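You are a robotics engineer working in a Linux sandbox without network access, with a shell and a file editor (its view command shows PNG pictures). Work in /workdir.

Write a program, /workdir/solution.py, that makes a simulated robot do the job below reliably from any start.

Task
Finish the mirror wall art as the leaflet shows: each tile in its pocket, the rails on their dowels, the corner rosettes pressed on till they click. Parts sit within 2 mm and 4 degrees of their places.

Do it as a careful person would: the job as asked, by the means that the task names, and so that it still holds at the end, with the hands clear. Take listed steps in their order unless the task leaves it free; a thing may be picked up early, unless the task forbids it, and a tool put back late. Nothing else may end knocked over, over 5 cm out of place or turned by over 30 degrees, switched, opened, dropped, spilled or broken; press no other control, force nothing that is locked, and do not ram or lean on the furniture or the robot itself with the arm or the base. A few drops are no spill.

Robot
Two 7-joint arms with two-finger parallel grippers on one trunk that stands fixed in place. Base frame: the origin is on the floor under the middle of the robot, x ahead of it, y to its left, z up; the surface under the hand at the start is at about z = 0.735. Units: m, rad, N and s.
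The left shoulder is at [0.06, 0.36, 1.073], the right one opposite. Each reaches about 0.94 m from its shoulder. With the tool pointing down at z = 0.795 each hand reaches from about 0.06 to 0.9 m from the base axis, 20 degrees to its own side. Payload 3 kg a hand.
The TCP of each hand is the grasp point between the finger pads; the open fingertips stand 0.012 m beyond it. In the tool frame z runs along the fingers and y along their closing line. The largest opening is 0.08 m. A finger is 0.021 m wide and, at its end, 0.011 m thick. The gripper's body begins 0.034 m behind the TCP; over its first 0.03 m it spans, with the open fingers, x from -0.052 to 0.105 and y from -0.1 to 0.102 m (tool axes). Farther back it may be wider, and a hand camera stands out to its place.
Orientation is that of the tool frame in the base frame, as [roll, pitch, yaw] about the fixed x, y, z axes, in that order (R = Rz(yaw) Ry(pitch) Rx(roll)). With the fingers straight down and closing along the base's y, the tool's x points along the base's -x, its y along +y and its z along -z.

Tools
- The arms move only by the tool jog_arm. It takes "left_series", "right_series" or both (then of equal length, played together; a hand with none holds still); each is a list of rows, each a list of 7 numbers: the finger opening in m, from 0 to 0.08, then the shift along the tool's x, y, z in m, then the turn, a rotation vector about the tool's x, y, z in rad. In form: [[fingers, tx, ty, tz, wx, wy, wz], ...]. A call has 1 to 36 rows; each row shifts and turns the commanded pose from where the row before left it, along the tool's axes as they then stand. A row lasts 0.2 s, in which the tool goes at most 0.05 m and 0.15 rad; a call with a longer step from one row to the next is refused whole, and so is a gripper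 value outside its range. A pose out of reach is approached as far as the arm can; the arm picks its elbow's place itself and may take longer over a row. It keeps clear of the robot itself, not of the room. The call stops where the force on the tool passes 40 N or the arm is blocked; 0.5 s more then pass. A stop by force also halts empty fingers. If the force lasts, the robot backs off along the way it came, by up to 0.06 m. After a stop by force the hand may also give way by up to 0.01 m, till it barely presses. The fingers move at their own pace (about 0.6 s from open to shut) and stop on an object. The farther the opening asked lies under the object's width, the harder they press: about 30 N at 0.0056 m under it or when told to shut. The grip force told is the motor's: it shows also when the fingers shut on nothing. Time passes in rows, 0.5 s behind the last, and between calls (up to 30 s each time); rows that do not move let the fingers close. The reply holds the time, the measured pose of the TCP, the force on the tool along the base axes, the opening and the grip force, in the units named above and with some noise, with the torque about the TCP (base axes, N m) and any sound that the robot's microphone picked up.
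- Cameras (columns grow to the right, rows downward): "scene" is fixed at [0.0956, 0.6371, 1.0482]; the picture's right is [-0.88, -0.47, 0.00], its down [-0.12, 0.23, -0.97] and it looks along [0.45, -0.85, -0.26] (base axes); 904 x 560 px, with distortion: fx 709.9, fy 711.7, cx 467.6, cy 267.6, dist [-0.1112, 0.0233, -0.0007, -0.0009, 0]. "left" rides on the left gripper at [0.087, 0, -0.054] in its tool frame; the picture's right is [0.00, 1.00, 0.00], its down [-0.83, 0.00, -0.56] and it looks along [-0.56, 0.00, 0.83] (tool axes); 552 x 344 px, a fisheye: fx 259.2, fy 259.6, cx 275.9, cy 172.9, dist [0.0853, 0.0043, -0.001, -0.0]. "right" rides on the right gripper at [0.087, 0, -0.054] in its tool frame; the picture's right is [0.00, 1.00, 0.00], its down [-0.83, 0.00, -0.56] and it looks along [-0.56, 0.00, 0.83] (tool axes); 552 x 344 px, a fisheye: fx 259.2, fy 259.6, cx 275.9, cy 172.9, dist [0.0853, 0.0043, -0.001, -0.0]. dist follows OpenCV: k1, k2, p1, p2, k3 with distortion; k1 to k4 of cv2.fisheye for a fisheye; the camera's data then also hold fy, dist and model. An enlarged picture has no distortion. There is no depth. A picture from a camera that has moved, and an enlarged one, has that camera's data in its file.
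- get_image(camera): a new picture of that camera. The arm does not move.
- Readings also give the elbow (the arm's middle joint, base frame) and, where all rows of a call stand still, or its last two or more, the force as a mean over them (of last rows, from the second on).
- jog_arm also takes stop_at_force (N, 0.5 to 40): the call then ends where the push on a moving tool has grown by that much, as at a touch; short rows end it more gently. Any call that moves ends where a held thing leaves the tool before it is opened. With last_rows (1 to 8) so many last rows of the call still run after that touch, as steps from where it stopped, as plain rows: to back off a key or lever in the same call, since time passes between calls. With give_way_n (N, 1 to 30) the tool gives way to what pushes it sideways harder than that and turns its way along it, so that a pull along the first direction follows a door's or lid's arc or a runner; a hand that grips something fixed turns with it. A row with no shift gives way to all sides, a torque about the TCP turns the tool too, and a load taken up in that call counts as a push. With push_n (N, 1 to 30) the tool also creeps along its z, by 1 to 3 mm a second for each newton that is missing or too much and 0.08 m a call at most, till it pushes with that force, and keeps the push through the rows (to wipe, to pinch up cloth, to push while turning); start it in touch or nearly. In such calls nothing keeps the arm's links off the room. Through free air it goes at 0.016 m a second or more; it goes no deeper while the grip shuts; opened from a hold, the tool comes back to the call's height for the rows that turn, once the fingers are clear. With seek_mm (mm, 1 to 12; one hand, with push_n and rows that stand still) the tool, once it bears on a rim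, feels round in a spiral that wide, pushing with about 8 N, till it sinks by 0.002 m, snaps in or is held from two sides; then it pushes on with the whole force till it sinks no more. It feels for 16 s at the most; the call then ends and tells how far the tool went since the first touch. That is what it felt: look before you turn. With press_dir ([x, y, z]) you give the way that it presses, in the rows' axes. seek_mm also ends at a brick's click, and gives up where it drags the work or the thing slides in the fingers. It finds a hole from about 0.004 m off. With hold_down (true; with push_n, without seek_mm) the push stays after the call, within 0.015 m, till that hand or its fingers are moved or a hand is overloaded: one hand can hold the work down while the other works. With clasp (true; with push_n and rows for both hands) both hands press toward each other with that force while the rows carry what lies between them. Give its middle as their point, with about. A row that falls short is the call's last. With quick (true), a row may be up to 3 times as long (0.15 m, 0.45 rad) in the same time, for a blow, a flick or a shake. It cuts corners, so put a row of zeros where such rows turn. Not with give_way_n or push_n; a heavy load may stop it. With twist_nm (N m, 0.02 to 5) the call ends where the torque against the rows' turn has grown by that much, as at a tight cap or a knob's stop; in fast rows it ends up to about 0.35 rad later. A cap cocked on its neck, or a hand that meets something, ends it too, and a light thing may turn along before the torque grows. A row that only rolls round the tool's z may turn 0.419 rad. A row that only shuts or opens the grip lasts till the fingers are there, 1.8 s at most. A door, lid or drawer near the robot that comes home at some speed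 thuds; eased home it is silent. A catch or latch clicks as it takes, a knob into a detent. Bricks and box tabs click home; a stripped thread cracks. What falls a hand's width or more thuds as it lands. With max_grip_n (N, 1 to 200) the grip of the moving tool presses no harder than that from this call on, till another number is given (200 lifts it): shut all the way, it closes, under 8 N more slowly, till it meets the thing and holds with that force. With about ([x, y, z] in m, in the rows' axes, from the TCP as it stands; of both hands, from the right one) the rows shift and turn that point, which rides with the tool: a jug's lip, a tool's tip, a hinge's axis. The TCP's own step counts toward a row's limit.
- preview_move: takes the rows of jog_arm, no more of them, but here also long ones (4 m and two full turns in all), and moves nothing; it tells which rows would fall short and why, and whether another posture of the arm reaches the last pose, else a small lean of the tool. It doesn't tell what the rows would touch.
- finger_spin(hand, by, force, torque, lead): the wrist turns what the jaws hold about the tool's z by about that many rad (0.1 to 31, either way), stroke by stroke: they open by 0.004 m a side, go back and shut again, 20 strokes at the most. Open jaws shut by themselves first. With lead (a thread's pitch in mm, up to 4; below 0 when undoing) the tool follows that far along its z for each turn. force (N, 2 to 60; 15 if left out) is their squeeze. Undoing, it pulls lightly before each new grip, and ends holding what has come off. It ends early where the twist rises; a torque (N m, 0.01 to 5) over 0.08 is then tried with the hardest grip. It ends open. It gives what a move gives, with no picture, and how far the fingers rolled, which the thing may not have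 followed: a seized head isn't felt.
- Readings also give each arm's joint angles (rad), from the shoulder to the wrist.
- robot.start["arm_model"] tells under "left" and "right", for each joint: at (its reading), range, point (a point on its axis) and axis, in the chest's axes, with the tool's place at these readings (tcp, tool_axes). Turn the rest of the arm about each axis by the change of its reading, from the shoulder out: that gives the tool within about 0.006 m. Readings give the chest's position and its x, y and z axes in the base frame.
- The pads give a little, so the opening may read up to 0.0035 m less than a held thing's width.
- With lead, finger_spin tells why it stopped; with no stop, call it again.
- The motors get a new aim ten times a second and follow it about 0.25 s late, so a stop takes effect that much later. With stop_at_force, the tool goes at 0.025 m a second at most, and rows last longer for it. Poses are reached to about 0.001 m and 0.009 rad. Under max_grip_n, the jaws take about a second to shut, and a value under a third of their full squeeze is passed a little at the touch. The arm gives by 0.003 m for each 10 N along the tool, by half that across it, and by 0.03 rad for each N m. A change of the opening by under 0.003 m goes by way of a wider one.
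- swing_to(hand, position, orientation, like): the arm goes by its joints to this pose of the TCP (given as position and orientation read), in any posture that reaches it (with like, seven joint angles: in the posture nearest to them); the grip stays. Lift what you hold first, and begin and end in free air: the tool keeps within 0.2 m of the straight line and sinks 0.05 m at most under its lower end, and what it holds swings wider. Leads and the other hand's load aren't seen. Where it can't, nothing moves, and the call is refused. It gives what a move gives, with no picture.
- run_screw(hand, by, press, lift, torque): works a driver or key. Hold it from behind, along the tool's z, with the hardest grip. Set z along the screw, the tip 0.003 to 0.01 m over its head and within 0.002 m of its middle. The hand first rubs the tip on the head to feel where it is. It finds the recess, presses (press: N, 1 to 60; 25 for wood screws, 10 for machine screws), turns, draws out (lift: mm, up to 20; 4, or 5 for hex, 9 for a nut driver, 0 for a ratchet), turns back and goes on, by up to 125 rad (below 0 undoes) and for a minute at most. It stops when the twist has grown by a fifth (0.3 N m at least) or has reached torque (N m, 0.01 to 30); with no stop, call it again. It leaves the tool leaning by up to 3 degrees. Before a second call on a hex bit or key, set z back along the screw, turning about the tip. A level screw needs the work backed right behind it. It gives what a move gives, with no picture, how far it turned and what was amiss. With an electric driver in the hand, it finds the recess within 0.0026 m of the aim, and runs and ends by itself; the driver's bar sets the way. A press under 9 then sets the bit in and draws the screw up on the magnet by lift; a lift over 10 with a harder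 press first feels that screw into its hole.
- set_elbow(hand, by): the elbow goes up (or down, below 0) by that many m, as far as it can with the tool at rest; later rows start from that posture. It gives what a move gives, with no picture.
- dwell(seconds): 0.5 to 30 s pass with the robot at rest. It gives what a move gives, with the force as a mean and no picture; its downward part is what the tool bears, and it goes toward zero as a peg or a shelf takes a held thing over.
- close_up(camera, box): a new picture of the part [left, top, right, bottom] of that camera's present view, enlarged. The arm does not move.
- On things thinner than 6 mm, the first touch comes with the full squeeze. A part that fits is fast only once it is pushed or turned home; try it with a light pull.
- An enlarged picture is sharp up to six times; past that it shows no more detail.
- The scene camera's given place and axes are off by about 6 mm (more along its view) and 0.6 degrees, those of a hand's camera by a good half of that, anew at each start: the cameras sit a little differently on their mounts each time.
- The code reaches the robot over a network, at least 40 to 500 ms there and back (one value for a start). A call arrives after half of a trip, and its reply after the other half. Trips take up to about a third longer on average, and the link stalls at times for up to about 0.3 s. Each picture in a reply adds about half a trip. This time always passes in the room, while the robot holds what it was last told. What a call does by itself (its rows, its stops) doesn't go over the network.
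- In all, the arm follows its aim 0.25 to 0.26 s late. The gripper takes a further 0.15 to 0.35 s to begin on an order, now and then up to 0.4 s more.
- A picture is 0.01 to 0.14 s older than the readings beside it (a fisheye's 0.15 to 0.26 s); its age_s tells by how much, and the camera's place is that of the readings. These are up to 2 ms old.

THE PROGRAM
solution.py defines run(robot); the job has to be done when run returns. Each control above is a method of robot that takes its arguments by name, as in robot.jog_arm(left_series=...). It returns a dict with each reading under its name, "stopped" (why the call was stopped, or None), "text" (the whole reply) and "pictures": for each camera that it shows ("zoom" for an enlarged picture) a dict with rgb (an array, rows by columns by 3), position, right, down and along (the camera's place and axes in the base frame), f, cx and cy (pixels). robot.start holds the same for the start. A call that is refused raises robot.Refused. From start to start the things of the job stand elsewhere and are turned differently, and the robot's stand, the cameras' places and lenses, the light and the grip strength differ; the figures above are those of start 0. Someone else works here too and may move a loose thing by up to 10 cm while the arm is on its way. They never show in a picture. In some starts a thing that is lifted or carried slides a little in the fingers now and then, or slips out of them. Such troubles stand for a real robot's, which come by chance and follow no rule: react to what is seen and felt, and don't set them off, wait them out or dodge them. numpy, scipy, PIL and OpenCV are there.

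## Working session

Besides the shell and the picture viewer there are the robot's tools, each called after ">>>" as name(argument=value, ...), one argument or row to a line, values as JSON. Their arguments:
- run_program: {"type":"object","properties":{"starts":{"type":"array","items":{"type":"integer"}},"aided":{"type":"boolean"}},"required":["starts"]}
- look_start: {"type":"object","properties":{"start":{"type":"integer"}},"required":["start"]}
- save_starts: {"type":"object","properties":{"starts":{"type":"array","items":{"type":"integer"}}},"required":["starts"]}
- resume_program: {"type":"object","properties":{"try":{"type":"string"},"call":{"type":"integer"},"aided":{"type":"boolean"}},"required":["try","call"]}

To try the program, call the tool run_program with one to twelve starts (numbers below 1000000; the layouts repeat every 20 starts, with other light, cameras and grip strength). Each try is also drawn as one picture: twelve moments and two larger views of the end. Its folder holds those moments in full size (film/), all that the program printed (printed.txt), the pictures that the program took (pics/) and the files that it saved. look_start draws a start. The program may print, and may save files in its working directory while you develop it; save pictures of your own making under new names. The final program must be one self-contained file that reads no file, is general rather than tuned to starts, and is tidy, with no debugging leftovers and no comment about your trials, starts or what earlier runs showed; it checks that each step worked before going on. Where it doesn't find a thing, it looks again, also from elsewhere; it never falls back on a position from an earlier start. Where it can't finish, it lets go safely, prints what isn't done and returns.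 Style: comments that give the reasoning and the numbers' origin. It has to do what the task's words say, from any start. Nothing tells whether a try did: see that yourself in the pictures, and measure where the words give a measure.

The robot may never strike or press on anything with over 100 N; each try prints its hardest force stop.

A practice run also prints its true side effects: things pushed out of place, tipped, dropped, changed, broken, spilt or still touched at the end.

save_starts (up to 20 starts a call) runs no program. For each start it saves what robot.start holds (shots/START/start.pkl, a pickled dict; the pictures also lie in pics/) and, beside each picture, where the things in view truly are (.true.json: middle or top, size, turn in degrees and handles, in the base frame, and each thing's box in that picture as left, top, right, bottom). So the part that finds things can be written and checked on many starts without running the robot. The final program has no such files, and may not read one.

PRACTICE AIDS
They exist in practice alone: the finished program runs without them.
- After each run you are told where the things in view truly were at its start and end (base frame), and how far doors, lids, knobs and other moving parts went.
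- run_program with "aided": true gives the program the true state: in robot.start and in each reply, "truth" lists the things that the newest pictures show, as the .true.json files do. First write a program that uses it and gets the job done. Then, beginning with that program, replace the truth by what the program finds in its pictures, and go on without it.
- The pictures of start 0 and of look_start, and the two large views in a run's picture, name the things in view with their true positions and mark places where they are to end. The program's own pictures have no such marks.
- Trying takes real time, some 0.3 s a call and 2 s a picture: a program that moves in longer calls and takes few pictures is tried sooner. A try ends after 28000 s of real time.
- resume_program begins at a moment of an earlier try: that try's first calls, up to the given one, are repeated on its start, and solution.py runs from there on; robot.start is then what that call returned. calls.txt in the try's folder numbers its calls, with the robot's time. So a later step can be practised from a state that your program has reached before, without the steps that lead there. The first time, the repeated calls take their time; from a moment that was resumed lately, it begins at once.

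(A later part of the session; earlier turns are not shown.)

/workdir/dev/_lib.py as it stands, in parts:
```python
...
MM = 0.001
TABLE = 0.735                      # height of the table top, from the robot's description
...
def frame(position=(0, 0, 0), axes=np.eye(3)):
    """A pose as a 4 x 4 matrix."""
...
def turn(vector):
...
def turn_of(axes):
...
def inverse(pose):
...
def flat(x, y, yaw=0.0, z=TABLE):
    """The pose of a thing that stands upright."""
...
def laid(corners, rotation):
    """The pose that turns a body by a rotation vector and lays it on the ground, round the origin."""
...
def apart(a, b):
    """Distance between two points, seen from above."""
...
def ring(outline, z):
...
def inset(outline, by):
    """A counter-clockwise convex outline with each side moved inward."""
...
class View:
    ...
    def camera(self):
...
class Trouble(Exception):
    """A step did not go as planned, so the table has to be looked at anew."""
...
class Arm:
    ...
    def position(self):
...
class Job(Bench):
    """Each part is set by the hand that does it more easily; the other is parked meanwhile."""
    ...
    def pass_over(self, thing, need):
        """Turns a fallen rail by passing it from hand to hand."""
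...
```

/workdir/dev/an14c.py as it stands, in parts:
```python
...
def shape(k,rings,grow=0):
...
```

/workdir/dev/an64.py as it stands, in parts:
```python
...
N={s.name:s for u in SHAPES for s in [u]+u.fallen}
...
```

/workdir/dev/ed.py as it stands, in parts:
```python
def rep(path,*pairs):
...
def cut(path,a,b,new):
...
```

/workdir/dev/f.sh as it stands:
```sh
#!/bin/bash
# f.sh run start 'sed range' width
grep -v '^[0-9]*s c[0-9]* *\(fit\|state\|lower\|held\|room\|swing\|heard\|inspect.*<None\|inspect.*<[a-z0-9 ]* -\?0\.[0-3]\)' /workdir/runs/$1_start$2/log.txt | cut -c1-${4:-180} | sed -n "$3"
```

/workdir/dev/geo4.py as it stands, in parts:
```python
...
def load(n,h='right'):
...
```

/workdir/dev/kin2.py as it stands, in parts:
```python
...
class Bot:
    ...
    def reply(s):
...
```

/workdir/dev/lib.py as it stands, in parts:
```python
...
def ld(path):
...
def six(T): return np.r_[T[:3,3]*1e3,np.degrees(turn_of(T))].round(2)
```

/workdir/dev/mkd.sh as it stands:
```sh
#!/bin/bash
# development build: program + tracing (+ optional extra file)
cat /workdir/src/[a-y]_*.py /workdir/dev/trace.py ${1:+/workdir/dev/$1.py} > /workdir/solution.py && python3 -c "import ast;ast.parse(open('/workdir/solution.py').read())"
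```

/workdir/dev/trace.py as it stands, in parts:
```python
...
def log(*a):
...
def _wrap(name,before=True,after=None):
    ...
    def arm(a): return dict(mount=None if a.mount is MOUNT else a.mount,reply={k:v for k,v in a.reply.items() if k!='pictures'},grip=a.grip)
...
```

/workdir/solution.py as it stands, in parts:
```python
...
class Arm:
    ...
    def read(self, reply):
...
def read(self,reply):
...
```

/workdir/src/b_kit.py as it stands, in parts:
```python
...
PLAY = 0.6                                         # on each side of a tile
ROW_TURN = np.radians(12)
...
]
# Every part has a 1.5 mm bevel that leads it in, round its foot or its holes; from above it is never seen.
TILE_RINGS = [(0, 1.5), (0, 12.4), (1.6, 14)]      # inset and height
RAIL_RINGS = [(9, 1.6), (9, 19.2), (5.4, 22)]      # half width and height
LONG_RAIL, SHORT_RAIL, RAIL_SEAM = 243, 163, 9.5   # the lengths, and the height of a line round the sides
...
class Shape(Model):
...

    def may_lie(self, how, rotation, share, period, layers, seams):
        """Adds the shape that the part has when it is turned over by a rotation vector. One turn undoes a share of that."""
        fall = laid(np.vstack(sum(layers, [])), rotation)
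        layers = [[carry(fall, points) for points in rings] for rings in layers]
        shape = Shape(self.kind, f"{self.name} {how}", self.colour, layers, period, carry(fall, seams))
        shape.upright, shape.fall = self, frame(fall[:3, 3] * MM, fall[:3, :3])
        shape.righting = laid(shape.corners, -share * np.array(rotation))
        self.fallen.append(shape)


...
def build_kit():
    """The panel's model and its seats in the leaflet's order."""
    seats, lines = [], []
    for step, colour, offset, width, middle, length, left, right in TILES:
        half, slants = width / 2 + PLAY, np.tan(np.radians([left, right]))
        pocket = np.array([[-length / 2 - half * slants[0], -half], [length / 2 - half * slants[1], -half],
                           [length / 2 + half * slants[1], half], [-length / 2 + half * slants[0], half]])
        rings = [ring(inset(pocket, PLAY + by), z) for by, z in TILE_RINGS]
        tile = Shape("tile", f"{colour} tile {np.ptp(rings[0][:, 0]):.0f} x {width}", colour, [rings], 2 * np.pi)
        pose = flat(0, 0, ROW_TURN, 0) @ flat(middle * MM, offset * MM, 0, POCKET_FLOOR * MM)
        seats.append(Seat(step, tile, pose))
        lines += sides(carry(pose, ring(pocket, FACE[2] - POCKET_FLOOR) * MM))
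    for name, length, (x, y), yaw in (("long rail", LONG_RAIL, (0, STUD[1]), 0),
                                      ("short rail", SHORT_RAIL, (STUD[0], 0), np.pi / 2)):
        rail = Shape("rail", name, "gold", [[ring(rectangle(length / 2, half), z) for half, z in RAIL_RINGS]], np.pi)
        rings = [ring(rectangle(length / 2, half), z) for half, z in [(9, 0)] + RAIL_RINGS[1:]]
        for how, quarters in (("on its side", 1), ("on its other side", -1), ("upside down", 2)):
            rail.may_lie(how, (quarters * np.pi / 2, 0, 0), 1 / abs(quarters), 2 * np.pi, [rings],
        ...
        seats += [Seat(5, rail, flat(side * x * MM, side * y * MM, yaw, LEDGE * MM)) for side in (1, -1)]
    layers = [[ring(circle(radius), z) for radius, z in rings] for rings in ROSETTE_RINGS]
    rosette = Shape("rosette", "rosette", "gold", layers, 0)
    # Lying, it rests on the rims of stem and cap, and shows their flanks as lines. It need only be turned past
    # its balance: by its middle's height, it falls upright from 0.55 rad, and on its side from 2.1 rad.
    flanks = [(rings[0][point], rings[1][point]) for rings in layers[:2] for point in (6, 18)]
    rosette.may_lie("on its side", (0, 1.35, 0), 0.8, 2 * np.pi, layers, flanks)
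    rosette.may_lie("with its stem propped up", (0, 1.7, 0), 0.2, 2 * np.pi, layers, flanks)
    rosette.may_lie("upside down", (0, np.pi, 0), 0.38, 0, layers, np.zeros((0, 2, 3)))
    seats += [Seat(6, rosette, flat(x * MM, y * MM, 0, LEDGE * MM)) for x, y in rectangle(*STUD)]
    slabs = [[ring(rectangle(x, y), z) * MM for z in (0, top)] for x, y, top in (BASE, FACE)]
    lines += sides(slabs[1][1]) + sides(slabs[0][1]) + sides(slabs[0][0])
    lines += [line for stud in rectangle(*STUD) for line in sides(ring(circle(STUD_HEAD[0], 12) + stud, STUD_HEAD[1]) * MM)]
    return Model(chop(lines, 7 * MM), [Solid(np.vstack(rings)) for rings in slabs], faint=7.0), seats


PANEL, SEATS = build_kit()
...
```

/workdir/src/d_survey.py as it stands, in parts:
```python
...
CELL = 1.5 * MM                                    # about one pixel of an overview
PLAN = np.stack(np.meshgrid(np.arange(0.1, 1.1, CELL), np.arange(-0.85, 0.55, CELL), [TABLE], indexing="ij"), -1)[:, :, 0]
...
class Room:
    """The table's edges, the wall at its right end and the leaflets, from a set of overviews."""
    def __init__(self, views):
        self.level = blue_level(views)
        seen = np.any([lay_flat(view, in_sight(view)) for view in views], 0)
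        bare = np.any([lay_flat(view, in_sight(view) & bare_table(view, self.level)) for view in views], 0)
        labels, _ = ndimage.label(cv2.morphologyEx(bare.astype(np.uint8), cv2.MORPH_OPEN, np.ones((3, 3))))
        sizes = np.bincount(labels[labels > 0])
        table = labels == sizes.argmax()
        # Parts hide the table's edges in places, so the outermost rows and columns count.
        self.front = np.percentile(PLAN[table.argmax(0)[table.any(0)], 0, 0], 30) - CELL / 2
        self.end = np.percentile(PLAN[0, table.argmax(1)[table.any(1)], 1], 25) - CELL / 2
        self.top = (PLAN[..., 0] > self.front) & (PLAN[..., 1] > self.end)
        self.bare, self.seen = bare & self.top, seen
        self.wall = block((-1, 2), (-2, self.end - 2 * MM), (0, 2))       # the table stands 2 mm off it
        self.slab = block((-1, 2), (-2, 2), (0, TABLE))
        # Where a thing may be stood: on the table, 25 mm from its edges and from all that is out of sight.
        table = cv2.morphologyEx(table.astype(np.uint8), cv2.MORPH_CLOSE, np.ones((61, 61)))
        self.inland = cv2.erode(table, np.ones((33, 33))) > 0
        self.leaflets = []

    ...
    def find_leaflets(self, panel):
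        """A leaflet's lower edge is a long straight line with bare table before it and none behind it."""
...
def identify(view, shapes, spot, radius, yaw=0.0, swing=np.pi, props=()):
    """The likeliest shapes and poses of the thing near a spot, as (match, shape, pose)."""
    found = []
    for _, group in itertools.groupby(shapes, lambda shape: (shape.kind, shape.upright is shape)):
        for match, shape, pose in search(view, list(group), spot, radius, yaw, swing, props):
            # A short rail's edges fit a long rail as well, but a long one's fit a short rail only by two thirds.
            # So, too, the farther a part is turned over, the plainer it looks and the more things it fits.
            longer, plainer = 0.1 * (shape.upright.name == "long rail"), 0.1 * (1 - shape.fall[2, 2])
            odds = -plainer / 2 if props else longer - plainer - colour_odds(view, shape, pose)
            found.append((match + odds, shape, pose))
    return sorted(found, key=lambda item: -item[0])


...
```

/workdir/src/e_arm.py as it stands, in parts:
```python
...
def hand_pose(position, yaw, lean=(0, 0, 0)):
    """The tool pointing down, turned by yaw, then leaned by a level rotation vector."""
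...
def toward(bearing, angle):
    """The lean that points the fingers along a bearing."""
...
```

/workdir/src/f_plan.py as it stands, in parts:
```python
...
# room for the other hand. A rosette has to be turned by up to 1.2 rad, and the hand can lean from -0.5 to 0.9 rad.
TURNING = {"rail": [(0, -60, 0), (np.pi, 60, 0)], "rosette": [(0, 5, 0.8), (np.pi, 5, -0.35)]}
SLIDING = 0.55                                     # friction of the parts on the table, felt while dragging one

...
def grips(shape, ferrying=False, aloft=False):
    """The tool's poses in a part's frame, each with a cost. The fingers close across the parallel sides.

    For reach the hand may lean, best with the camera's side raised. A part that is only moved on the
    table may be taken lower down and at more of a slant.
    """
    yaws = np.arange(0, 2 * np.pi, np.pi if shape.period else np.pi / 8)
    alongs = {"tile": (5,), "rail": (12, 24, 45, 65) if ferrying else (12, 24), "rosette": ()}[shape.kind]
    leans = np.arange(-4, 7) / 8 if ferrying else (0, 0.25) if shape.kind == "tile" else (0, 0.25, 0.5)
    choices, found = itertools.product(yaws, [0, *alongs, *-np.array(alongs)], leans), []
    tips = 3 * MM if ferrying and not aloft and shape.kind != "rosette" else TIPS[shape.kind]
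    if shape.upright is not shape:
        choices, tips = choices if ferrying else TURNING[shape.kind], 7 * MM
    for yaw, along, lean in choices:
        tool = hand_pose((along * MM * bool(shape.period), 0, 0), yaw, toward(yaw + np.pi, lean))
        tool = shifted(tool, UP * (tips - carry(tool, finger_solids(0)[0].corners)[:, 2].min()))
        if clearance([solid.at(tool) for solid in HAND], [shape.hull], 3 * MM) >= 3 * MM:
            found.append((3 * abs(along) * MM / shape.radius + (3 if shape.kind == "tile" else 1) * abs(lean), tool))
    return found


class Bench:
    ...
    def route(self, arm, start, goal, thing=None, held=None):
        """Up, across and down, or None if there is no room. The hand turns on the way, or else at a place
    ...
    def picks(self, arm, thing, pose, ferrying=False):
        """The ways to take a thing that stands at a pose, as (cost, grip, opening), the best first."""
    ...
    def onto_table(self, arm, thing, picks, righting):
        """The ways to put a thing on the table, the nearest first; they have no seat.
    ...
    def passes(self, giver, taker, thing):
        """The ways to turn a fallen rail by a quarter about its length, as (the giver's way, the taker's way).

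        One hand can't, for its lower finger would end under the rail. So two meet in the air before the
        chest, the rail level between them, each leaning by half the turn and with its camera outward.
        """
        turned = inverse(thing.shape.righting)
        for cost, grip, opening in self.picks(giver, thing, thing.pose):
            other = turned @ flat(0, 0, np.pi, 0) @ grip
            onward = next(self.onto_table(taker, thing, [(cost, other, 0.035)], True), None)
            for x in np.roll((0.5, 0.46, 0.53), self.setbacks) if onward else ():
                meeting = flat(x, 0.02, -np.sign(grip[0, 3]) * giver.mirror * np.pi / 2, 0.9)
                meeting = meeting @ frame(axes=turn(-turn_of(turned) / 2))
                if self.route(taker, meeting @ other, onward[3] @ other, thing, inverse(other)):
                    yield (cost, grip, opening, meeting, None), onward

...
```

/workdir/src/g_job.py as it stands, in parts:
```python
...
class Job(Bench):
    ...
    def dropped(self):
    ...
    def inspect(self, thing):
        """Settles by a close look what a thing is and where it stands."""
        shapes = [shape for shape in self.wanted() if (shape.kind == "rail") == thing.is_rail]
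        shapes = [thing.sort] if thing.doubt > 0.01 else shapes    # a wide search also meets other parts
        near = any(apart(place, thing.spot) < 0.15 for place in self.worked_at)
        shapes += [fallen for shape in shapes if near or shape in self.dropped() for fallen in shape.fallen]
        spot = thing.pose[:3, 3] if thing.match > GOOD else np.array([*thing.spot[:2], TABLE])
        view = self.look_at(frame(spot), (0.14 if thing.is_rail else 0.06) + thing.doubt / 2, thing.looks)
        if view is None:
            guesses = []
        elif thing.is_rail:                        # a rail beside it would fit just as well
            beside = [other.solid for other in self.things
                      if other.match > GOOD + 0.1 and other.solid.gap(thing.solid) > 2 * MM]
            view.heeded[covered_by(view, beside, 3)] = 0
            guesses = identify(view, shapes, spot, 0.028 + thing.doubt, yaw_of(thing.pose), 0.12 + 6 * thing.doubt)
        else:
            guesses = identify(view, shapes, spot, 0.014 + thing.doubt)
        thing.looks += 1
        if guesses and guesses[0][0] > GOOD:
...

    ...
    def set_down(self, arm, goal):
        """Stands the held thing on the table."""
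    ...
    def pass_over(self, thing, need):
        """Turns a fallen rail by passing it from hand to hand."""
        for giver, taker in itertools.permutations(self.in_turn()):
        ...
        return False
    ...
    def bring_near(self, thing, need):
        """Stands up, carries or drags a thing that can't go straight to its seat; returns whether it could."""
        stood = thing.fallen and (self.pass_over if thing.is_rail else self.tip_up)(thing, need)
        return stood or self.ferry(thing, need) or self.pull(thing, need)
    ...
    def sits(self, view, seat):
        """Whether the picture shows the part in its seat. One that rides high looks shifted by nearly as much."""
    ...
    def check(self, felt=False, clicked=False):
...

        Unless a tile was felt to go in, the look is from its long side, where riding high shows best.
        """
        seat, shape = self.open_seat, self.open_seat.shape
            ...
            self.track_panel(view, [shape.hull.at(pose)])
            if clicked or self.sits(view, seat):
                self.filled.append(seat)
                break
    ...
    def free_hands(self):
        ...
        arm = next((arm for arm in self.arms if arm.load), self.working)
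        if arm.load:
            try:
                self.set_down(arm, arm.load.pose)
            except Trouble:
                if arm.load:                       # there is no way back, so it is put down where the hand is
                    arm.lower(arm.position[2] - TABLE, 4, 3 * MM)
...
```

```bash
cd /workdir; cp -r src src_ctx12a; cd dev; cat > _e.py <<'E'
from ed import *
rep('d_survey.py','''        # Parts hide the table's edges in places, so the outermost rows and columns count.
        self.front = np.percentile(PLAN[table.argmax(0)[table.any(0)], 0, 0], 30) - CELL / 2
''','''        # Parts hide the table's edges in places, so the outermost rows and columns count. The robot's grey
        # stand before it may look blue too, but only in patches less than 60 mm deep.
        deep = cv2.morphologyEx(table.astype(np.uint8), cv2.MORPH_OPEN, np.ones((41, 1)))
        self.front = np.percentile(PLAN[deep.argmax(0)[deep.any(0)], 0, 0], 30) - CELL / 2
        table &= PLAN[..., 0] > self.front
''','''            longer, plainer = 0.1 * (shape.upright.name == "long rail"), 0.1 * (1 - shape.fall[2, 2])
''','''            longer = 0.1 * (shape.upright.name == "long rail")
            plainer = (0.03 if shape.kind == "tile" else 0.1) * (1 - shape.fall[2, 2])
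''')
rep('b_kit.py','''    def may_lie(self, how, rotation, share, period, layers, seams):''','''    def may_lie(self, how, rotation, share, period, layers, seams=np.zeros((0, 2, 3))):''',
'''        pose = flat(0, 0, ROW_TURN, 0) @''','''        tile.may_lie("upside down", (0, np.pi, 0), 1, 2 * np.pi, [[ring(inset(pocket, PLAY + BEVEL), 0), *rings]])
        pose = flat(0, 0, ROW_TURN, 0) @''',
'''0.38, 0, layers, np.zeros((0, 2, 3)))''','''0.38, 0, layers)''',
'''# Every part has a 1.5 mm bevel that leads it in, round its foot or its holes; from above it is never seen.
TILE_RINGS = [(0, 1.5), (0, 12.4), (1.6, 14)]      # inset and height
''','''BEVEL = 1.5                                        # it leads a part in, round its foot or its holes, unseen from above
TILE_RINGS = [(0, BEVEL), (0, 12.4), (1.6, 14)]    # inset and height
''')
rep('f_plan.py','''TURNING = {"rail": [(0, -60, 0), (np.pi, 60, 0)], "rosette": [(0, 5, 0.8), (np.pi, 5, -0.35)]}
''','''TURNING = {"tile": [(0, 0, 0), (np.pi, 0, 0)], "rail": [(0, -60, 0), (np.pi, 60, 0)],
           "rosette": [(0, 5, 0.8), (np.pi, 5, -0.35)]}
''','''    if shape.upright is not shape:
        choices, tips = choices if ferrying else TURNING[shape.kind], 7 * MM
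''','''    if shape.upright is not shape:                 # two hands on a tile's 14 mm leave 1.6 mm between their tips
        choices, tips = choices if ferrying else TURNING[shape.kind], (7.8 if shape.kind == "tile" else 7) * MM
''')
cut('f_plan.py','''        """The ways to turn a fallen rail by a quarter''','''                if self.route(taker, meeting @ other''','''        """The ways to turn a rail by a quarter or a tile by a half, as (the giver's way, the taker's way).

        One hand can't, for it would end under the part. So two meet in the air before the chest, each leaning by
        half the turn: at a rail side by side with their cameras outward, at a tile tip to tip with their cameras up.
        """
        turned, across = inverse(thing.shape.righting), giver.mirror * np.pi / 2
        for cost, grip, opening in self.picks(giver, thing, thing.pose):
            other = turned @ flat(0, 0, np.pi, 0) @ grip
            wide = np.ptp(thing.shape.corners @ other[:3, 1]) + 0.013
            onward = next(self.onto_table(taker, thing, [(cost, other, wide)], True), None)
            for x in np.roll((0.5, 0.46, 0.53), self.setbacks) if onward else ():
                if thing.is_rail:
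                    meeting = flat(x, 0.02, -np.sign(grip[0, 3]) * across, 0.9) @ frame(axes=turn(-turn_of(turned) / 2))
                else:
                    meeting = hand_pose((x, 0.02, 0.95), -across, toward(across, np.pi / 2)) @ inverse(grip)
''')
rep('g_job.py','''        """Turns a fallen rail by passing it from hand to hand."""''','''        """Turns a fallen rail or tile by passing it from hand to hand."""''',
'''(self.pass_over if thing.is_rail else self.tip_up)(thing, need)''','''(self.tip_up if thing.shape.kind == "rosette" else self.pass_over)(thing, need)''',
'''        shapes += [fallen for shape in shapes if near or shape in self.dropped() for fallen in shape.fallen]
''','''        shapes += [fallen for shape in shapes for fallen in shape.fallen           # only a fall turns a flat tile over
                   if shape in self.dropped() or (near and shape.kind != "tile")]
''','''        Unless a tile was felt to go in, the look is from its long side, where riding high shows best.
''','''        Unless a tile was felt to go in, the look is from its long side, where riding high shows best,
        and counts only at a slant: from straight above, an empty pocket looks just like its tile.
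''','''            if clicked or self.sits(view, seat):
''','''            slant = apart(view.camera[:3, 3], pose[:3, 3]) / (view.camera[2, 3] - pose[2, 3])
            if clicked or (self.sits(view, seat) and (felt or shape.kind != "tile" or slant > 0.25)):
''','''        if arm.load:
            try:
                self.set_down(arm, arm.load.pose)
''','''        if arm.load:
            self.open_seat = None
            try:
                self.set_down(arm, arm.load.pose)
''')
E
python3 _e.py; cat ed.py; cat > an72.py <<'E'
from an64 import *
g=N['gold tile 58 x 24']
for n,spot in ((64,(0.406,0.04)),(55,(0.523,0.1))):
    v,z=ld(f'/workdir/runs/055_start135/v{n}.pkl')
    print([(round(float(m),2),s.name,six(p).round(1).tolist()) for m,s,p in identify(v,[g,*g.fallen],np.array([*spot,TABLE]),0.014)])
for first in (103,127):
    vs=[ld(f'/workdir/runs/055_start137/v{n}.pkl') for n in range(first,first+6)]
    z=vs[0][1]; vs=[v for v,_ in vs]
    r=Room(vs); r.find_leaflets(z['panel'])
    print(r.level,r.front,r.end,len(r.leaflets))
for n in (85,86,87):
    v,z=ld(f'/workdir/runs/055_start135/v{n}.pkl'); p=z['panel']@SEATS[9].pose
    print(n,apart(v.camera[:3,3],p[:3,3])/(v.camera[2,3]-p[2,3]))
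E
python3 an72.py; nproc; grep -n "def camera_pose" -A5 ../src/e_arm.py
```

```text
def rep(path,*pairs):
    path='/workdir/src/'+path; s=open(path).read()
    for a,b in zip(pairs[::2],pairs[1::2]):
        assert s.count(a)==1,(s.count(a),a)
        s=s.replace(a,b)
    open(path,'w').write(s)
def cut(path,a,b,new):
    "replace from the start of a up to the start of b (b None: to the end)"
    path='/workdir/src/'+path; s=open(path).read()
    assert s.count(a)==1,(s.count(a),a)
    i=s.index(a); k=len(s) if b is None else s.index(b,i+1)
    open(path,'w').write(s[:i]+new+s[k:])
[(0.63, 'gold tile 58 x 24 upside down', [406.1, 39.9, 734.9, 0.0, -0.0, -112.7]), (0.56, 'gold tile 58 x 24', [406.3, 40.5, 734.8, 0.0, -0.0, -112.8])]
[(0.64, 'gold tile 58 x 24', [522.9, 99.9, 735.1, 0.0, -0.0, -117.0]), (0.47, 'gold tile 58 x 24 upside down', [521.3, 96.6, 734.8, 0.0, -0.0, -117.1])]
0.094327345 0.26125000000000015 -0.6377500000000077 4
0.09295137 0.26125000000000015 -0.6377500000000077 4
85 0.32026109055241103
86 0.5489732779957996
87 0.043597063958257416
2
43:def camera_pose(target, distance, yaw, pitch):
44-    """The tool's pose at which its camera looks at a point from a distance; at pitch 0.6, straight down."""
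45-    pose = hand_pose((0, 0, 0), yaw, toward(yaw + np.pi, pitch))
46-    return shifted(pose, target - carry(pose @ MOUNT, (0, 0, distance)))
47-
48-
```

```bash
cd /workdir/dev; sed -i 's/plainer = (0.03 if shape.kind/plainer = (0.02 if shape.kind/' ../src/d_survey.py; cat > an73.py <<'E'
from an64 import *
out=[]
for d in sorted(glob.glob('/workdir/runs/04[5-9]_*')+glob.glob('/workdir/runs/05[05]_*')):
    try: vs=[ld(f'{d}/v{n}.pkl')[0] for n in range(1,7)]
    except Exception as e: continue
    old=[l for l in open(d+'/log.txt') if ' room ' in l]
    if not old or len(old[0].split())<5: continue
    r=Room(vs)
    out.append(f"{d.split('/')[-1]} {r.front:.3f}/{old[0].split()[3]} {r.end:.3f}/{old[0].split()[4]}")
print('; '.join(out))
E
time python3 an73.py; ls | tr '\n' ' '; grep -l "state" *.py | head -20
```

```text
045_start0 0.312/0.311 -0.641/-0.638; 045_start2 0.365/0.362 -0.645/-0.638; 045_start3 0.357/0.36 -0.642/-0.638; 045_start5 0.362/0.362 -0.642/-0.638; 045_start7 0.258/0.261 -0.641/-0.638; 045_start9 0.266/0.261 -0.630/-0.638; 047_start0 0.312/0.311 -0.641/-0.638; 047_start7 0.258/0.261 -0.639/-0.638; 048_start100 0.309/0.311 -0.639/-0.638; 048_start101 0.255/0.26 -0.698/-0.687; 048_start102 0.360/0.36 -0.641/-0.638; 048_start103 0.357/0.359 -0.630/-0.638; 048_start104 0.209/0.21 -0.636/-0.638; 048_start105 0.365/0.362 -0.635/-0.638; 048_start106 0.210/0.21 -0.585/-0.587; 048_start111 0.207/0.21 -0.588/-0.588; 048_start112 0.209/0.21 -0.590/-0.588; 048_start113 0.210/0.212 -0.584/-0.588; 048_start114 0.210/0.21 -0.587/-0.588; 048_start118 0.204/0.212 -0.639/-0.636; 049_start107 0.264/0.26 -0.636/-0.638; 049_start108 0.408/0.41 -0.689/-0.687; 049_start109 0.263/0.261 -0.636/-0.638; 049_start110 0.408/0.41 -0.695/-0.687; 049_start115 0.255/0.261 -0.641/-0.638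; 049_start116 0.311/0.311 -0.684/-0.687; 049_start117 0.261/0.261 -0.639/-0.638; 049_start119 0.363/0.362 -0.638/-0.638; 050_start120 0.306/0.311 -0.645/-0.638; 050_start121 0.260/0.261 -0.689/-0.687; 050_start122 0.360/0.36 -0.642/-0.638; 050_start123 0.360/0.36 -0.639/-0.638; 050_start124 0.210/0.21 -0.644/-0.638; 050_start125 0.359/0.36 -0.635/-0.638; 050_start126 0.213/0.21 -0.594/-0.588; 050_start127 0.266/0.26 -0.638/-0.638; 050_start128 0.410/0.41 -0.687/-0.687; 050_start129 0.258/0.261 -0.639/-0.638; 050_start130 0.408/0.41 -0.683/-0.687; 050_start131 0.213/0.212 -0.593/-0.588; 055_start122 0.360/0.36 -0.642/-0.638; 055_start123 0.360/0.36 -0.639/-0.638; 055_start124 0.209/0.21 -0.644/-0.638; 055_start125 0.360/0.36 -0.635/-0.638; 055_start127 0.266/0.261 -0.638/-0.638; 055_start130 0.408/0.41 -0.683/-0.687; 055_start131 0.213/0.212 -0.593/-0.588; 055_start135 0.266/0.26 -0.636/-0.638; 055_start137 0.264/0.159 -0.639/-0.638; 055_start149 0.260/0.26 -0.638/-0.638
_e.py _lib.py a14.txt a18.txt a4.txt a8.txt an13.py an14.py an14b.py an14c.py an14d.py an14e.py an15.py an15b.py an15c.py an20.py an21.py an22.py an23.py an24.py an25.py an26.py an27.py an28.py an29.py an30.py an31.py an32.py an33.py an34.py an35.py an36.py an37.py an38.py an39.py an40.py an41.py an50.py an51.py an52.py an53.py an54.py an55.py an56.py an57.py an58.py an59.py an60.py an61.py an62.py an63.py an64.py an65.py an66.py an67.py an68.py an70.py an71.py an72.py an73.py ba.py ba2.py base.py bev.py cal.pkl cal.py ed.py f.sh fake.py geo.py geo2.py geo3.py geo4.py ins.py insp.pkl kin.py kin2.py kin2.txt kin3.py kin_all.txt lg.sh lib.py m0.png m12.png m6.png mk.sh mkd.sh mont.py o.png o2.png obs.pkl p1.py p2.py p3.py p4.py p5.py p6.py p7.py p8.py panel_ortho.png plan.py pockets.pkl res.py resurvey.py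 st.py st2.py stuck.py stuck14.pkl stuck18.pkl stuck4.pkl stuck8.pkl sv.py t.png t2.png things0.pkl things1.pkl things10.pkl things11.pkl things12.pkl things13.pkl things14.pkl things15.pkl things16.pkl things17.pkl things18.pkl things19.pkl things2.pkl things3.pkl things4.pkl things5.pkl things6.pkl things7.pkl things8.pkl things9.pkl tiles.pkl trace.py tt.py views.pkl x.pkl x1.py x2.py x3.py x4.py xbase.py xd2.py xd_data.py xdrag.py xdrag2.py xdrop.py xdrop1.py xdrop2.py xdrop3.py xdrop4.py xexp.py xmeet.py xprev.py xrails.py xroll.py xstop.py xsurvey.py xswing.py xtruth.py an28.py
an29.py
an33.py
an61.py
an64.py
kin2.py
p7.py
resurvey.py
st2.py
stuck.py
trace.py
xsurvey.py
real	1m8.859s
user	1m7.439s
sys	0m1.480s
```

```bash
cd /workdir/dev; cat > xflip.py <<'E'
# dev: turns tiles upside down first, to practise the recovery
import copy
_PICK=[]
_work=Job.work
def work(self):
    k=int(abs(self.arms[1].position[1])*1e4)%3
    chosen=[SEATS[i] for i in ((1,5,8),(3,4,9),(2,6,7))[k]]
    for s in chosen: s.step=1
    SEATS[:]=chosen+[s for s in SEATS if s not in chosen]; _PICK[:]=[s.shape for s in chosen]
    log('chosen',_PICK); _work(self)
Job.work=work
_mount=Job.mount
def mount(self,thing,need):
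    if thing.shape in _PICK:
        real=thing.shape; fake=copy.copy(real); fake.righting=laid(real.corners,np.array([0,np.pi,0.])); thing.shape=fake
        ok=self.pass_over(thing,need)
        if ok:
            _PICK.remove(real); self.arms[0].dropped.add(real)
            r=self.arms[0].robot.get_image(camera='scene'); log('X flipped',real,thing.pose,[(t['name'],t['centre'],t['tilt']) for t in r.get('truth',[]) if t.get('tilt',0)>20])
            raise Trouble('injected flip')
        thing.shape=real; log('X no pass',thing)
    return _mount(self,thing,need)
Job.mount=mount
_mn2=Job.mount_next
def mount_next(self):
    if len(self.filled)>=3: self.setbacks=99; raise Trouble('dev stop')
    _mn2(self)
Job.mount_next=mount_next
_wrap('clear_panel'); _wrap('take_over'); _wrap('grasp',False,lambda j,r,arm,*a:log('  grasped',arm,arm.opening,arm.reply['left_ft_force'],arm.reply['right_ft_force']))
_sv=Job.survey; _BAD=[0,0]
def survey(self):
    if len(self.filled)>_BAD[1]: _BAD[:]=[0,len(self.filled)]
    _BAD[0]+=1
    if _BAD[0]>6: self.setbacks=99; raise Trouble('dev stop')
    _sv(self)
Job.survey=survey
E
./mkd.sh xflip
```

```text
(no output)
```

>>> run_program(
  starts=[135],
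  aided=true,
)

```text
start 135: the program ran to its end; ended at 986 s after 371 calls; force stops 0; side effects: none; picture: runs/056_start135/film.png
truly, at the start (base frame, m): painted art panel middle [0.411, -0.207, 0.745], turned -91.0 degrees; gold mirror tile middle [0.519, 0.198, 0.742], turned 128.0 degrees; black mirror tile middle [0.604, -0.288, 0.742], turned -82.0 degrees; silver mirror tile middle [0.442, 0.145, 0.742], turned 83.0 degrees; silver mirror tile middle [0.385, 0.044, 0.742], turned 87.0 degrees; gold mirror tile middle [0.327, 0.143, 0.742], turned -15.0 degrees; silver mirror tile middle [0.617, 0.028, 0.742], turned -147.0 degrees; black mirror tile middle [0.57, -0.099, 0.742], turned -104.0 degrees; black mirror tile middle [0.336, 0.243, 0.742], turned -162.0 degrees; silver mirror tile middle [0.32, -0.009, 0.742], turned 129.0 degrees; gold mirror tile middle [0.524, 0.102, 0.742], turned -117.0 degrees; long frame rail middle [0.443, -0.427, 0.746], turned -3.0 degrees; long frame rail middle [0.434, -0.472, 0.746], turned 0.0 degrees; short frame rail middle [0.44, -0.517, 0.746], turned -8.0 degrees; short frame rail middle [0.41, -0.589, 0.746], turned 0.0 degrees; corner rosette middle [0.581, -0.373, 0.754], turned 9.0 degrees
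truly, at the end (base frame, m): painted art panel middle [0.411, -0.207, 0.745], turned -91.0 degrees; gold mirror tile middle [0.519, 0.198, 0.742], turned 128.0 degrees; black mirror tile middle [0.446, -0.164, 0.758], turned -79.0 degrees; silver mirror tile middle [0.442, 0.145, 0.742], turned 83.0 degrees; silver mirror tile middle [0.385, 0.044, 0.742], turned 87.0 degrees; gold mirror tile middle [0.405, -0.179, 0.758], turned -79.0 degrees; silver mirror tile middle [0.617, 0.028, 0.742], turned -147.0 degrees; black mirror tile middle [0.57, -0.099, 0.742], turned -104.0 degrees; black mirror tile middle [0.336, 0.243, 0.742], turned -162.0 degrees; silver mirror tile middle [0.374, -0.245, 0.758], turned -79.0 degrees; gold mirror tile middle [0.524, 0.102, 0.742], turned -117.0 degrees; long frame rail middle [0.443, -0.427, 0.746], turned -3.0 degrees; long frame rail middle [0.434, -0.472, 0.746], turned 0.0 degrees; short frame rail middle [0.44, -0.517, 0.746], turned -8.0 degrees; short frame rail middle [0.41, -0.589, 0.746], turned 0.0 degrees; corner rosette middle [0.581, -0.373, 0.754], turned 9.0 degrees
Looking again: injected flip.
Looking again: injected flip.
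Looking again: injected flip.
Looking again: dev stop.
Not done: silver tile 53 x 30, silver tile 50 x 30, black tile 61 x 30, gold tile 47 x 20, silver tile 57 x 20, black tile 55 x 24, gold tile 58 x 24, long rail, long rail, short rail, short rail, rosette, rosette, rosette, rosette
```

```bash
cd /workdir; dev/f.sh 056 135 '1,200p' 210 | grep -v ' room \|mount\|survey'
```

```text
0s c0 chosen ['gold tile 60 x 30', 'black tile 40 x 20', 'silver tile 45 x 24']
0s c0   park left
52s c28   park right
104s c44  inspect v16 <silver tile 45 x 24 0.77 [0.322, -0.012]> True [321.7, -11.5, 734.8, 129.8] [[0.4, 'gold tile 58 x 24']]
104s c45 take left <silver tile 45 x 24 0.77 [0.322, -0.012]> [0.0, 0.0, 19.8, -0.0] 0.036
118s c52   grasped left 0.023 [-0.2, 0.0, 0.6] [-0.2, -0.5, 0.0]
130s c54 take_over left right [3.0, 0.0, -5.8, 0.0] 0.037 [319.9, -9.2, 749.0, -50.2]
144s c59   grasped right 0.023 [-3.0, -0.3, 0.1] [2.1, -0.4, 0.1]
148s c61   park left
154s c62 set_down right [319.9, -9.2, 749.0, -50.2]
175s c67 X flipped silver tile 45 x 24 [321.7, -11.5, 735.0, 129.8] [['silver mirror tile', [0.32, -0.012, 0.742], 180]]
175s c67 TROUBLE injected flip
212s c84 clear_panel silver tile 45 x 24
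236s c87  inspect v25 <silver tile 45 x 24 upside down 0.67 [0.318, -0.01]> True [319.9, -12.5, 734.9, 130.1] [[0.46, 'silver tile 45 x 24']]
242s c90  inspect v26 <black tile 40 x 20 0.70 [0.604, -0.29]> True [603.9, -290.0, 735.1, -81.7] [[0.42, 'gold tile 47 x 20']]
248s c93  inspect v27 <gold tile 60 x 30 0.73 [0.329, 0.142]> True [328.9, 142.2, 734.6, -15.5] [[0.47, 'silver tile 53 x 30']]
248s c94 take right <gold tile 60 x 30 0.73 [0.329, 0.142]> [0.0, 0.0, 19.8, 180.0] 0.042
265s c102   grasped right 0.029 [0.6, 0.0, 0.4] [-0.7, -0.1, -0.2]
275s c104 take_over right left [-2.0, 0.0, -5.8, -180.0] 0.043 [327.0, 142.7, 749.0, 164.5]
289s c109   grasped left 0.029 [0.6, -0.1, -0.1] [-0.9, -0.3, 0.4]
292s c111   park right
299s c112 set_down left [327.0, 142.7, 749.0, 164.5]
322s c118 X flipped gold tile 60 x 30 [328.9, 142.2, 735.0, -15.5] [['gold mirror tile', [0.329, 0.143, 0.742], 180], ['silver mirror tile', [0.32, -0.012, 0.742], 180]]
322s c118 TROUBLE injected flip
326s c120   park left
364s c136 clear_panel gold tile 60 x 30
385s c139  inspect v36 <gold tile 60 x 30 upside down 0.76 [0.327, 0.144]> True [328.6, 143.2, 733.8, -15.4] [[0.57, 'gold tile 60 x 30']]
385s c139 clear_panel silver tile 45 x 24
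390s c142  inspect v37 <silver tile 45 x 24 upside down 0.64 [0.318, -0.01]> True [319.9, -12.7, 734.9, 130.2] [[0.51, 'silver tile 45 x 24']]
397s c145  inspect v38 <black tile 40 x 20 0.65 [0.604, -0.29]> True [603.8, -289.9, 735.1, -81.8] [[0.36, 'gold tile 47 x 20']]
397s c145 X no pass <black tile 40 x 20 0.65 [0.604, -0.29]>
405s c148 take right <gold tile 60 x 30 upside down 0.76 [0.327, 0.144]> [0.0, 0.0, 19.8, 180.0] 0.042
421s c157   grasped right 0.029 [0.0, -0.5, -0.3] [-0.4, 0.4, 0.0]
430s c159 take_over right left [0.0, 0.0, -5.8, -180.0] 0.043 [328.6, 143.2, 749.0, 164.6]
444s c164   grasped left 0.029 [2.1, 0.2, 1.2] [-2.7, 0.2, -1.1]
448s c166   park right
454s c167 set_down left [328.6, 143.2, 749.0, 164.6]
485s c176  inspect v40 <gold tile 60 x 30 0.74 [0.33, 0.143]> True [329.9, 143.0, 734.3, -15.4] [[0.53, 'gold tile 58 x 24']]
485s c177 take left <gold tile 60 x 30 0.74 [0.33, 0.143]> [0.0, 0.0, 18.8, 180.0] 0.042
498s c182   grasped left 0.029 [-0.4, 0.3, -0.2] [0.0, 0.6, -0.5]
498s c182 insert left seat0 [405.2, -181.4, 751.0, -78.9]
510s c187   push True [-0.7, 0.8, 0.6, 0.3, 0.2, -0.0]
517s c192   check ['seat0'] True
517s c192 X no pass <black tile 40 x 20 0.65 [0.604, -0.29]>
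528s c195 drag left <black tile 40 x 20 0.65 [0.604, -0.29]> [607.6, -297.1, 764.4, -65.1] 0.0 [-0.038, 0.064, 0.0]
555s c206  inspect v45 <black tile 40 x 20 0.72 [0.599, -0.28]> True [598.6, -279.6, 735.2, -82.3] [[0.45, 'gold tile 47 x 20']]
555s c206 X no pass <black tile 40 x 20 0.72 [0.599, -0.28]>
555s c207 drag left <black tile 40 x 20 0.72 [0.599, -0.28]> [602.4, -286.9, 764.6, -64.9] 0.0 [-0.038, 0.065, 0.0]
595s c224  inspect v49 <black tile 40 x 20 0.75 [0.582, -0.254]> True [582.4, -253.6, 735.2, -80.9] [[0.47, 'gold tile 47 x 20']]
595s c224   park left
609s c228 take right <black tile 40 x 20 0.75 [0.582, -0.254]> [0.0, 0.0, 19.8, -0.0] 0.032
621s c234   grasped right 0.019 [0.6, 0.7, -0.7] [0.0, 0.7, -0.3]
634s c236 take_over right left [-1.0, 0.0, -5.8, 0.0] 0.033 [579.8, -179.0, 749.0, 99.1]
654s c244   grasped left 0.019 [-0.4, -0.2, 0.1] [0.4, -0.4, 0.5]
658s c246   park right
665s c247 set_down left [579.8, -179.0, 749.0, 99.1]
683s c252 X flipped black tile 40 x 20 [580.0, -180.0, 735.0, -80.9] [['black mirror tile', [0.58, -0.18, 0.742], 180], ['silver mirror tile', [0.32, -0.012, 0.742], 180]]
683s c252 TROUBLE injected flip
687s c254   park left
724s c270 clear_panel black tile 40 x 20
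741s c273  inspect v58 <black tile 40 x 20 upside down 0.60 [0.58, -0.179]> False [580.0, -180.1, 735.0, -80.5] [[0.57, 'black tile 40 x 20']]
746s c276  inspect v59 <black tile 40 x 20 upside down 0.61 [0.58, -0.18]> True [580.4, -180.6, 735.0, -80.4] [[0.48, 'black tile 40 x 20']]
746s c276 clear_panel silver tile 45 x 24
752s c279  inspect v60 <silver tile 45 x 24 upside down 0.62 [0.317, -0.009]> True [318.8, -11.7, 734.8, 130.6] [[0.48, 'silver tile 45 x 24']]
760s c282 take right <silver tile 45 x 24 upside down 0.62 [0.317, -0.009]> [0.0, 0.0, 19.8, 180.0] 0.036
771s c287   grasped right 0.022 [0.1, 0.1, 0.2] [-0.2, 0.3, 0.0]
786s c289 take_over right left [0.0, 0.0, -5.8, -180.0] 0.037 [318.8, -11.7, 749.0, -49.4]
805s c296   grasped left 0.023 [-2.7, -1.5, 0.4] [3.0, 0.4, -0.5]
808s c298   park right
815s c299 set_down left [318.8, -11.7, 749.0, -49.4]
836s c307  inspect v62 <silver tile 45 x 24 0.76 [0.321, -0.015]> True [320.6, -14.9, 734.8, 131.2] [[0.47, 'silver tile 45 x 24 upside down']]
836s c308 take left <silver tile 45 x 24 0.76 [0.321, -0.015]> [0.0, 0.0, 18.8, 180.0] 0.036
853s c314   grasped left 0.023 [-0.8, -0.4, -0.6] [0.3, 0.7, -0.1]
853s c314 insert left seat2 [373.2, -243.0, 751.0, -78.9]
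867s c319   push True [-0.5, 0.3, -0.1, -0.0, -0.0, 0.2]
874s c324   check ['seat2'] True
874s c325 take left <black tile 40 x 20 upside down 0.61 [0.58, -0.18]> [0.0, 0.0, 19.8, 180.0] 0.032
886s c331   grasped left 0.018 [-0.2, 0.1, 0.8] [-0.5, -0.6, 0.5]
899s c333 take_over left right [0.0, 0.0, -5.8, -180.0] 0.033 [580.0, -180.0, 749.0, 99.6]
913s c338   grasped right 0.018 [0.6, 0.1, 0.3] [-0.8, -0.5, 0.2]
916s c340   park left
923s c341 set_down right [580.0, -180.0, 749.0, 99.6]
947s c349  inspect v67 <black tile 40 x 20 0.65 [0.581, -0.182]> True [581.0, -182.4, 735.0, -80.1] [[0.54, 'black tile 40 x 20 upside down']]
947s c350 take right <black tile 40 x 20 0.65 [0.581, -0.182]> [0.0, 0.0, 18.8, -0.0] 0.032
962s c356   grasped right 0.018 [-0.7, 0.2, 0.3] [-0.6, 0.2, 0.1]
962s c356 insert right seat1 [444.8, -165.0, 751.0, -78.9]
974s c362   push True [0.2, 0.3, 0.0, -0.2, -0.1, 0.0]
980s c367   check ['seat1'] True
980s c367   park right
```

```bash
cd /workdir; cat src/[a-y]_*.py > solution.py; cp -r src src_ctx12b; python3 -m pyflakes solution.py 2>&1 | head; awk 'length>125{print FILENAME": "FNR": "length}' solution.py; wc -l solution.py; cat src/a_doc.py; grep -n -i "trial\|start [0-9]\|run [0-9]\|earlier run\|debug\|open(" solution.py | head; python3 - <<'E'
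import ast,re
s=open('/workdir/solution.py').read(); t=ast.parse(s)
names=[n.name for n in ast.walk(t) if isinstance(n,(ast.FunctionDef,ast.ClassDef))]+[x.id for n in t.body if isinstance(n,ast.Assign) for tg in n.targets for x in ast.walk(tg) if isinstance(x,ast.Name)]
print([n for n in names if len(re.findall(r'\b'+n+r'\b',s))<2])
E
```

```text
python3.13: No module named pyflakes
2001 solution.py
"""Finishes the mirror wall art: ten tiles, four rails and four rosettes, in the leaflet's order.

The hand cameras survey the table and calibrate themselves on the panel. Everything is found by
fitting its known shape to the edges in the pictures. Each part is then looked at from close by,
taken, looked at again in the hand, led into its seat by touch and checked there with a picture.
A part that no arm can take straight to its seat is first carried or dragged into the open, and
one that has fallen over is stood up. After any trouble the table is surveyed anew.
"""
[]
```

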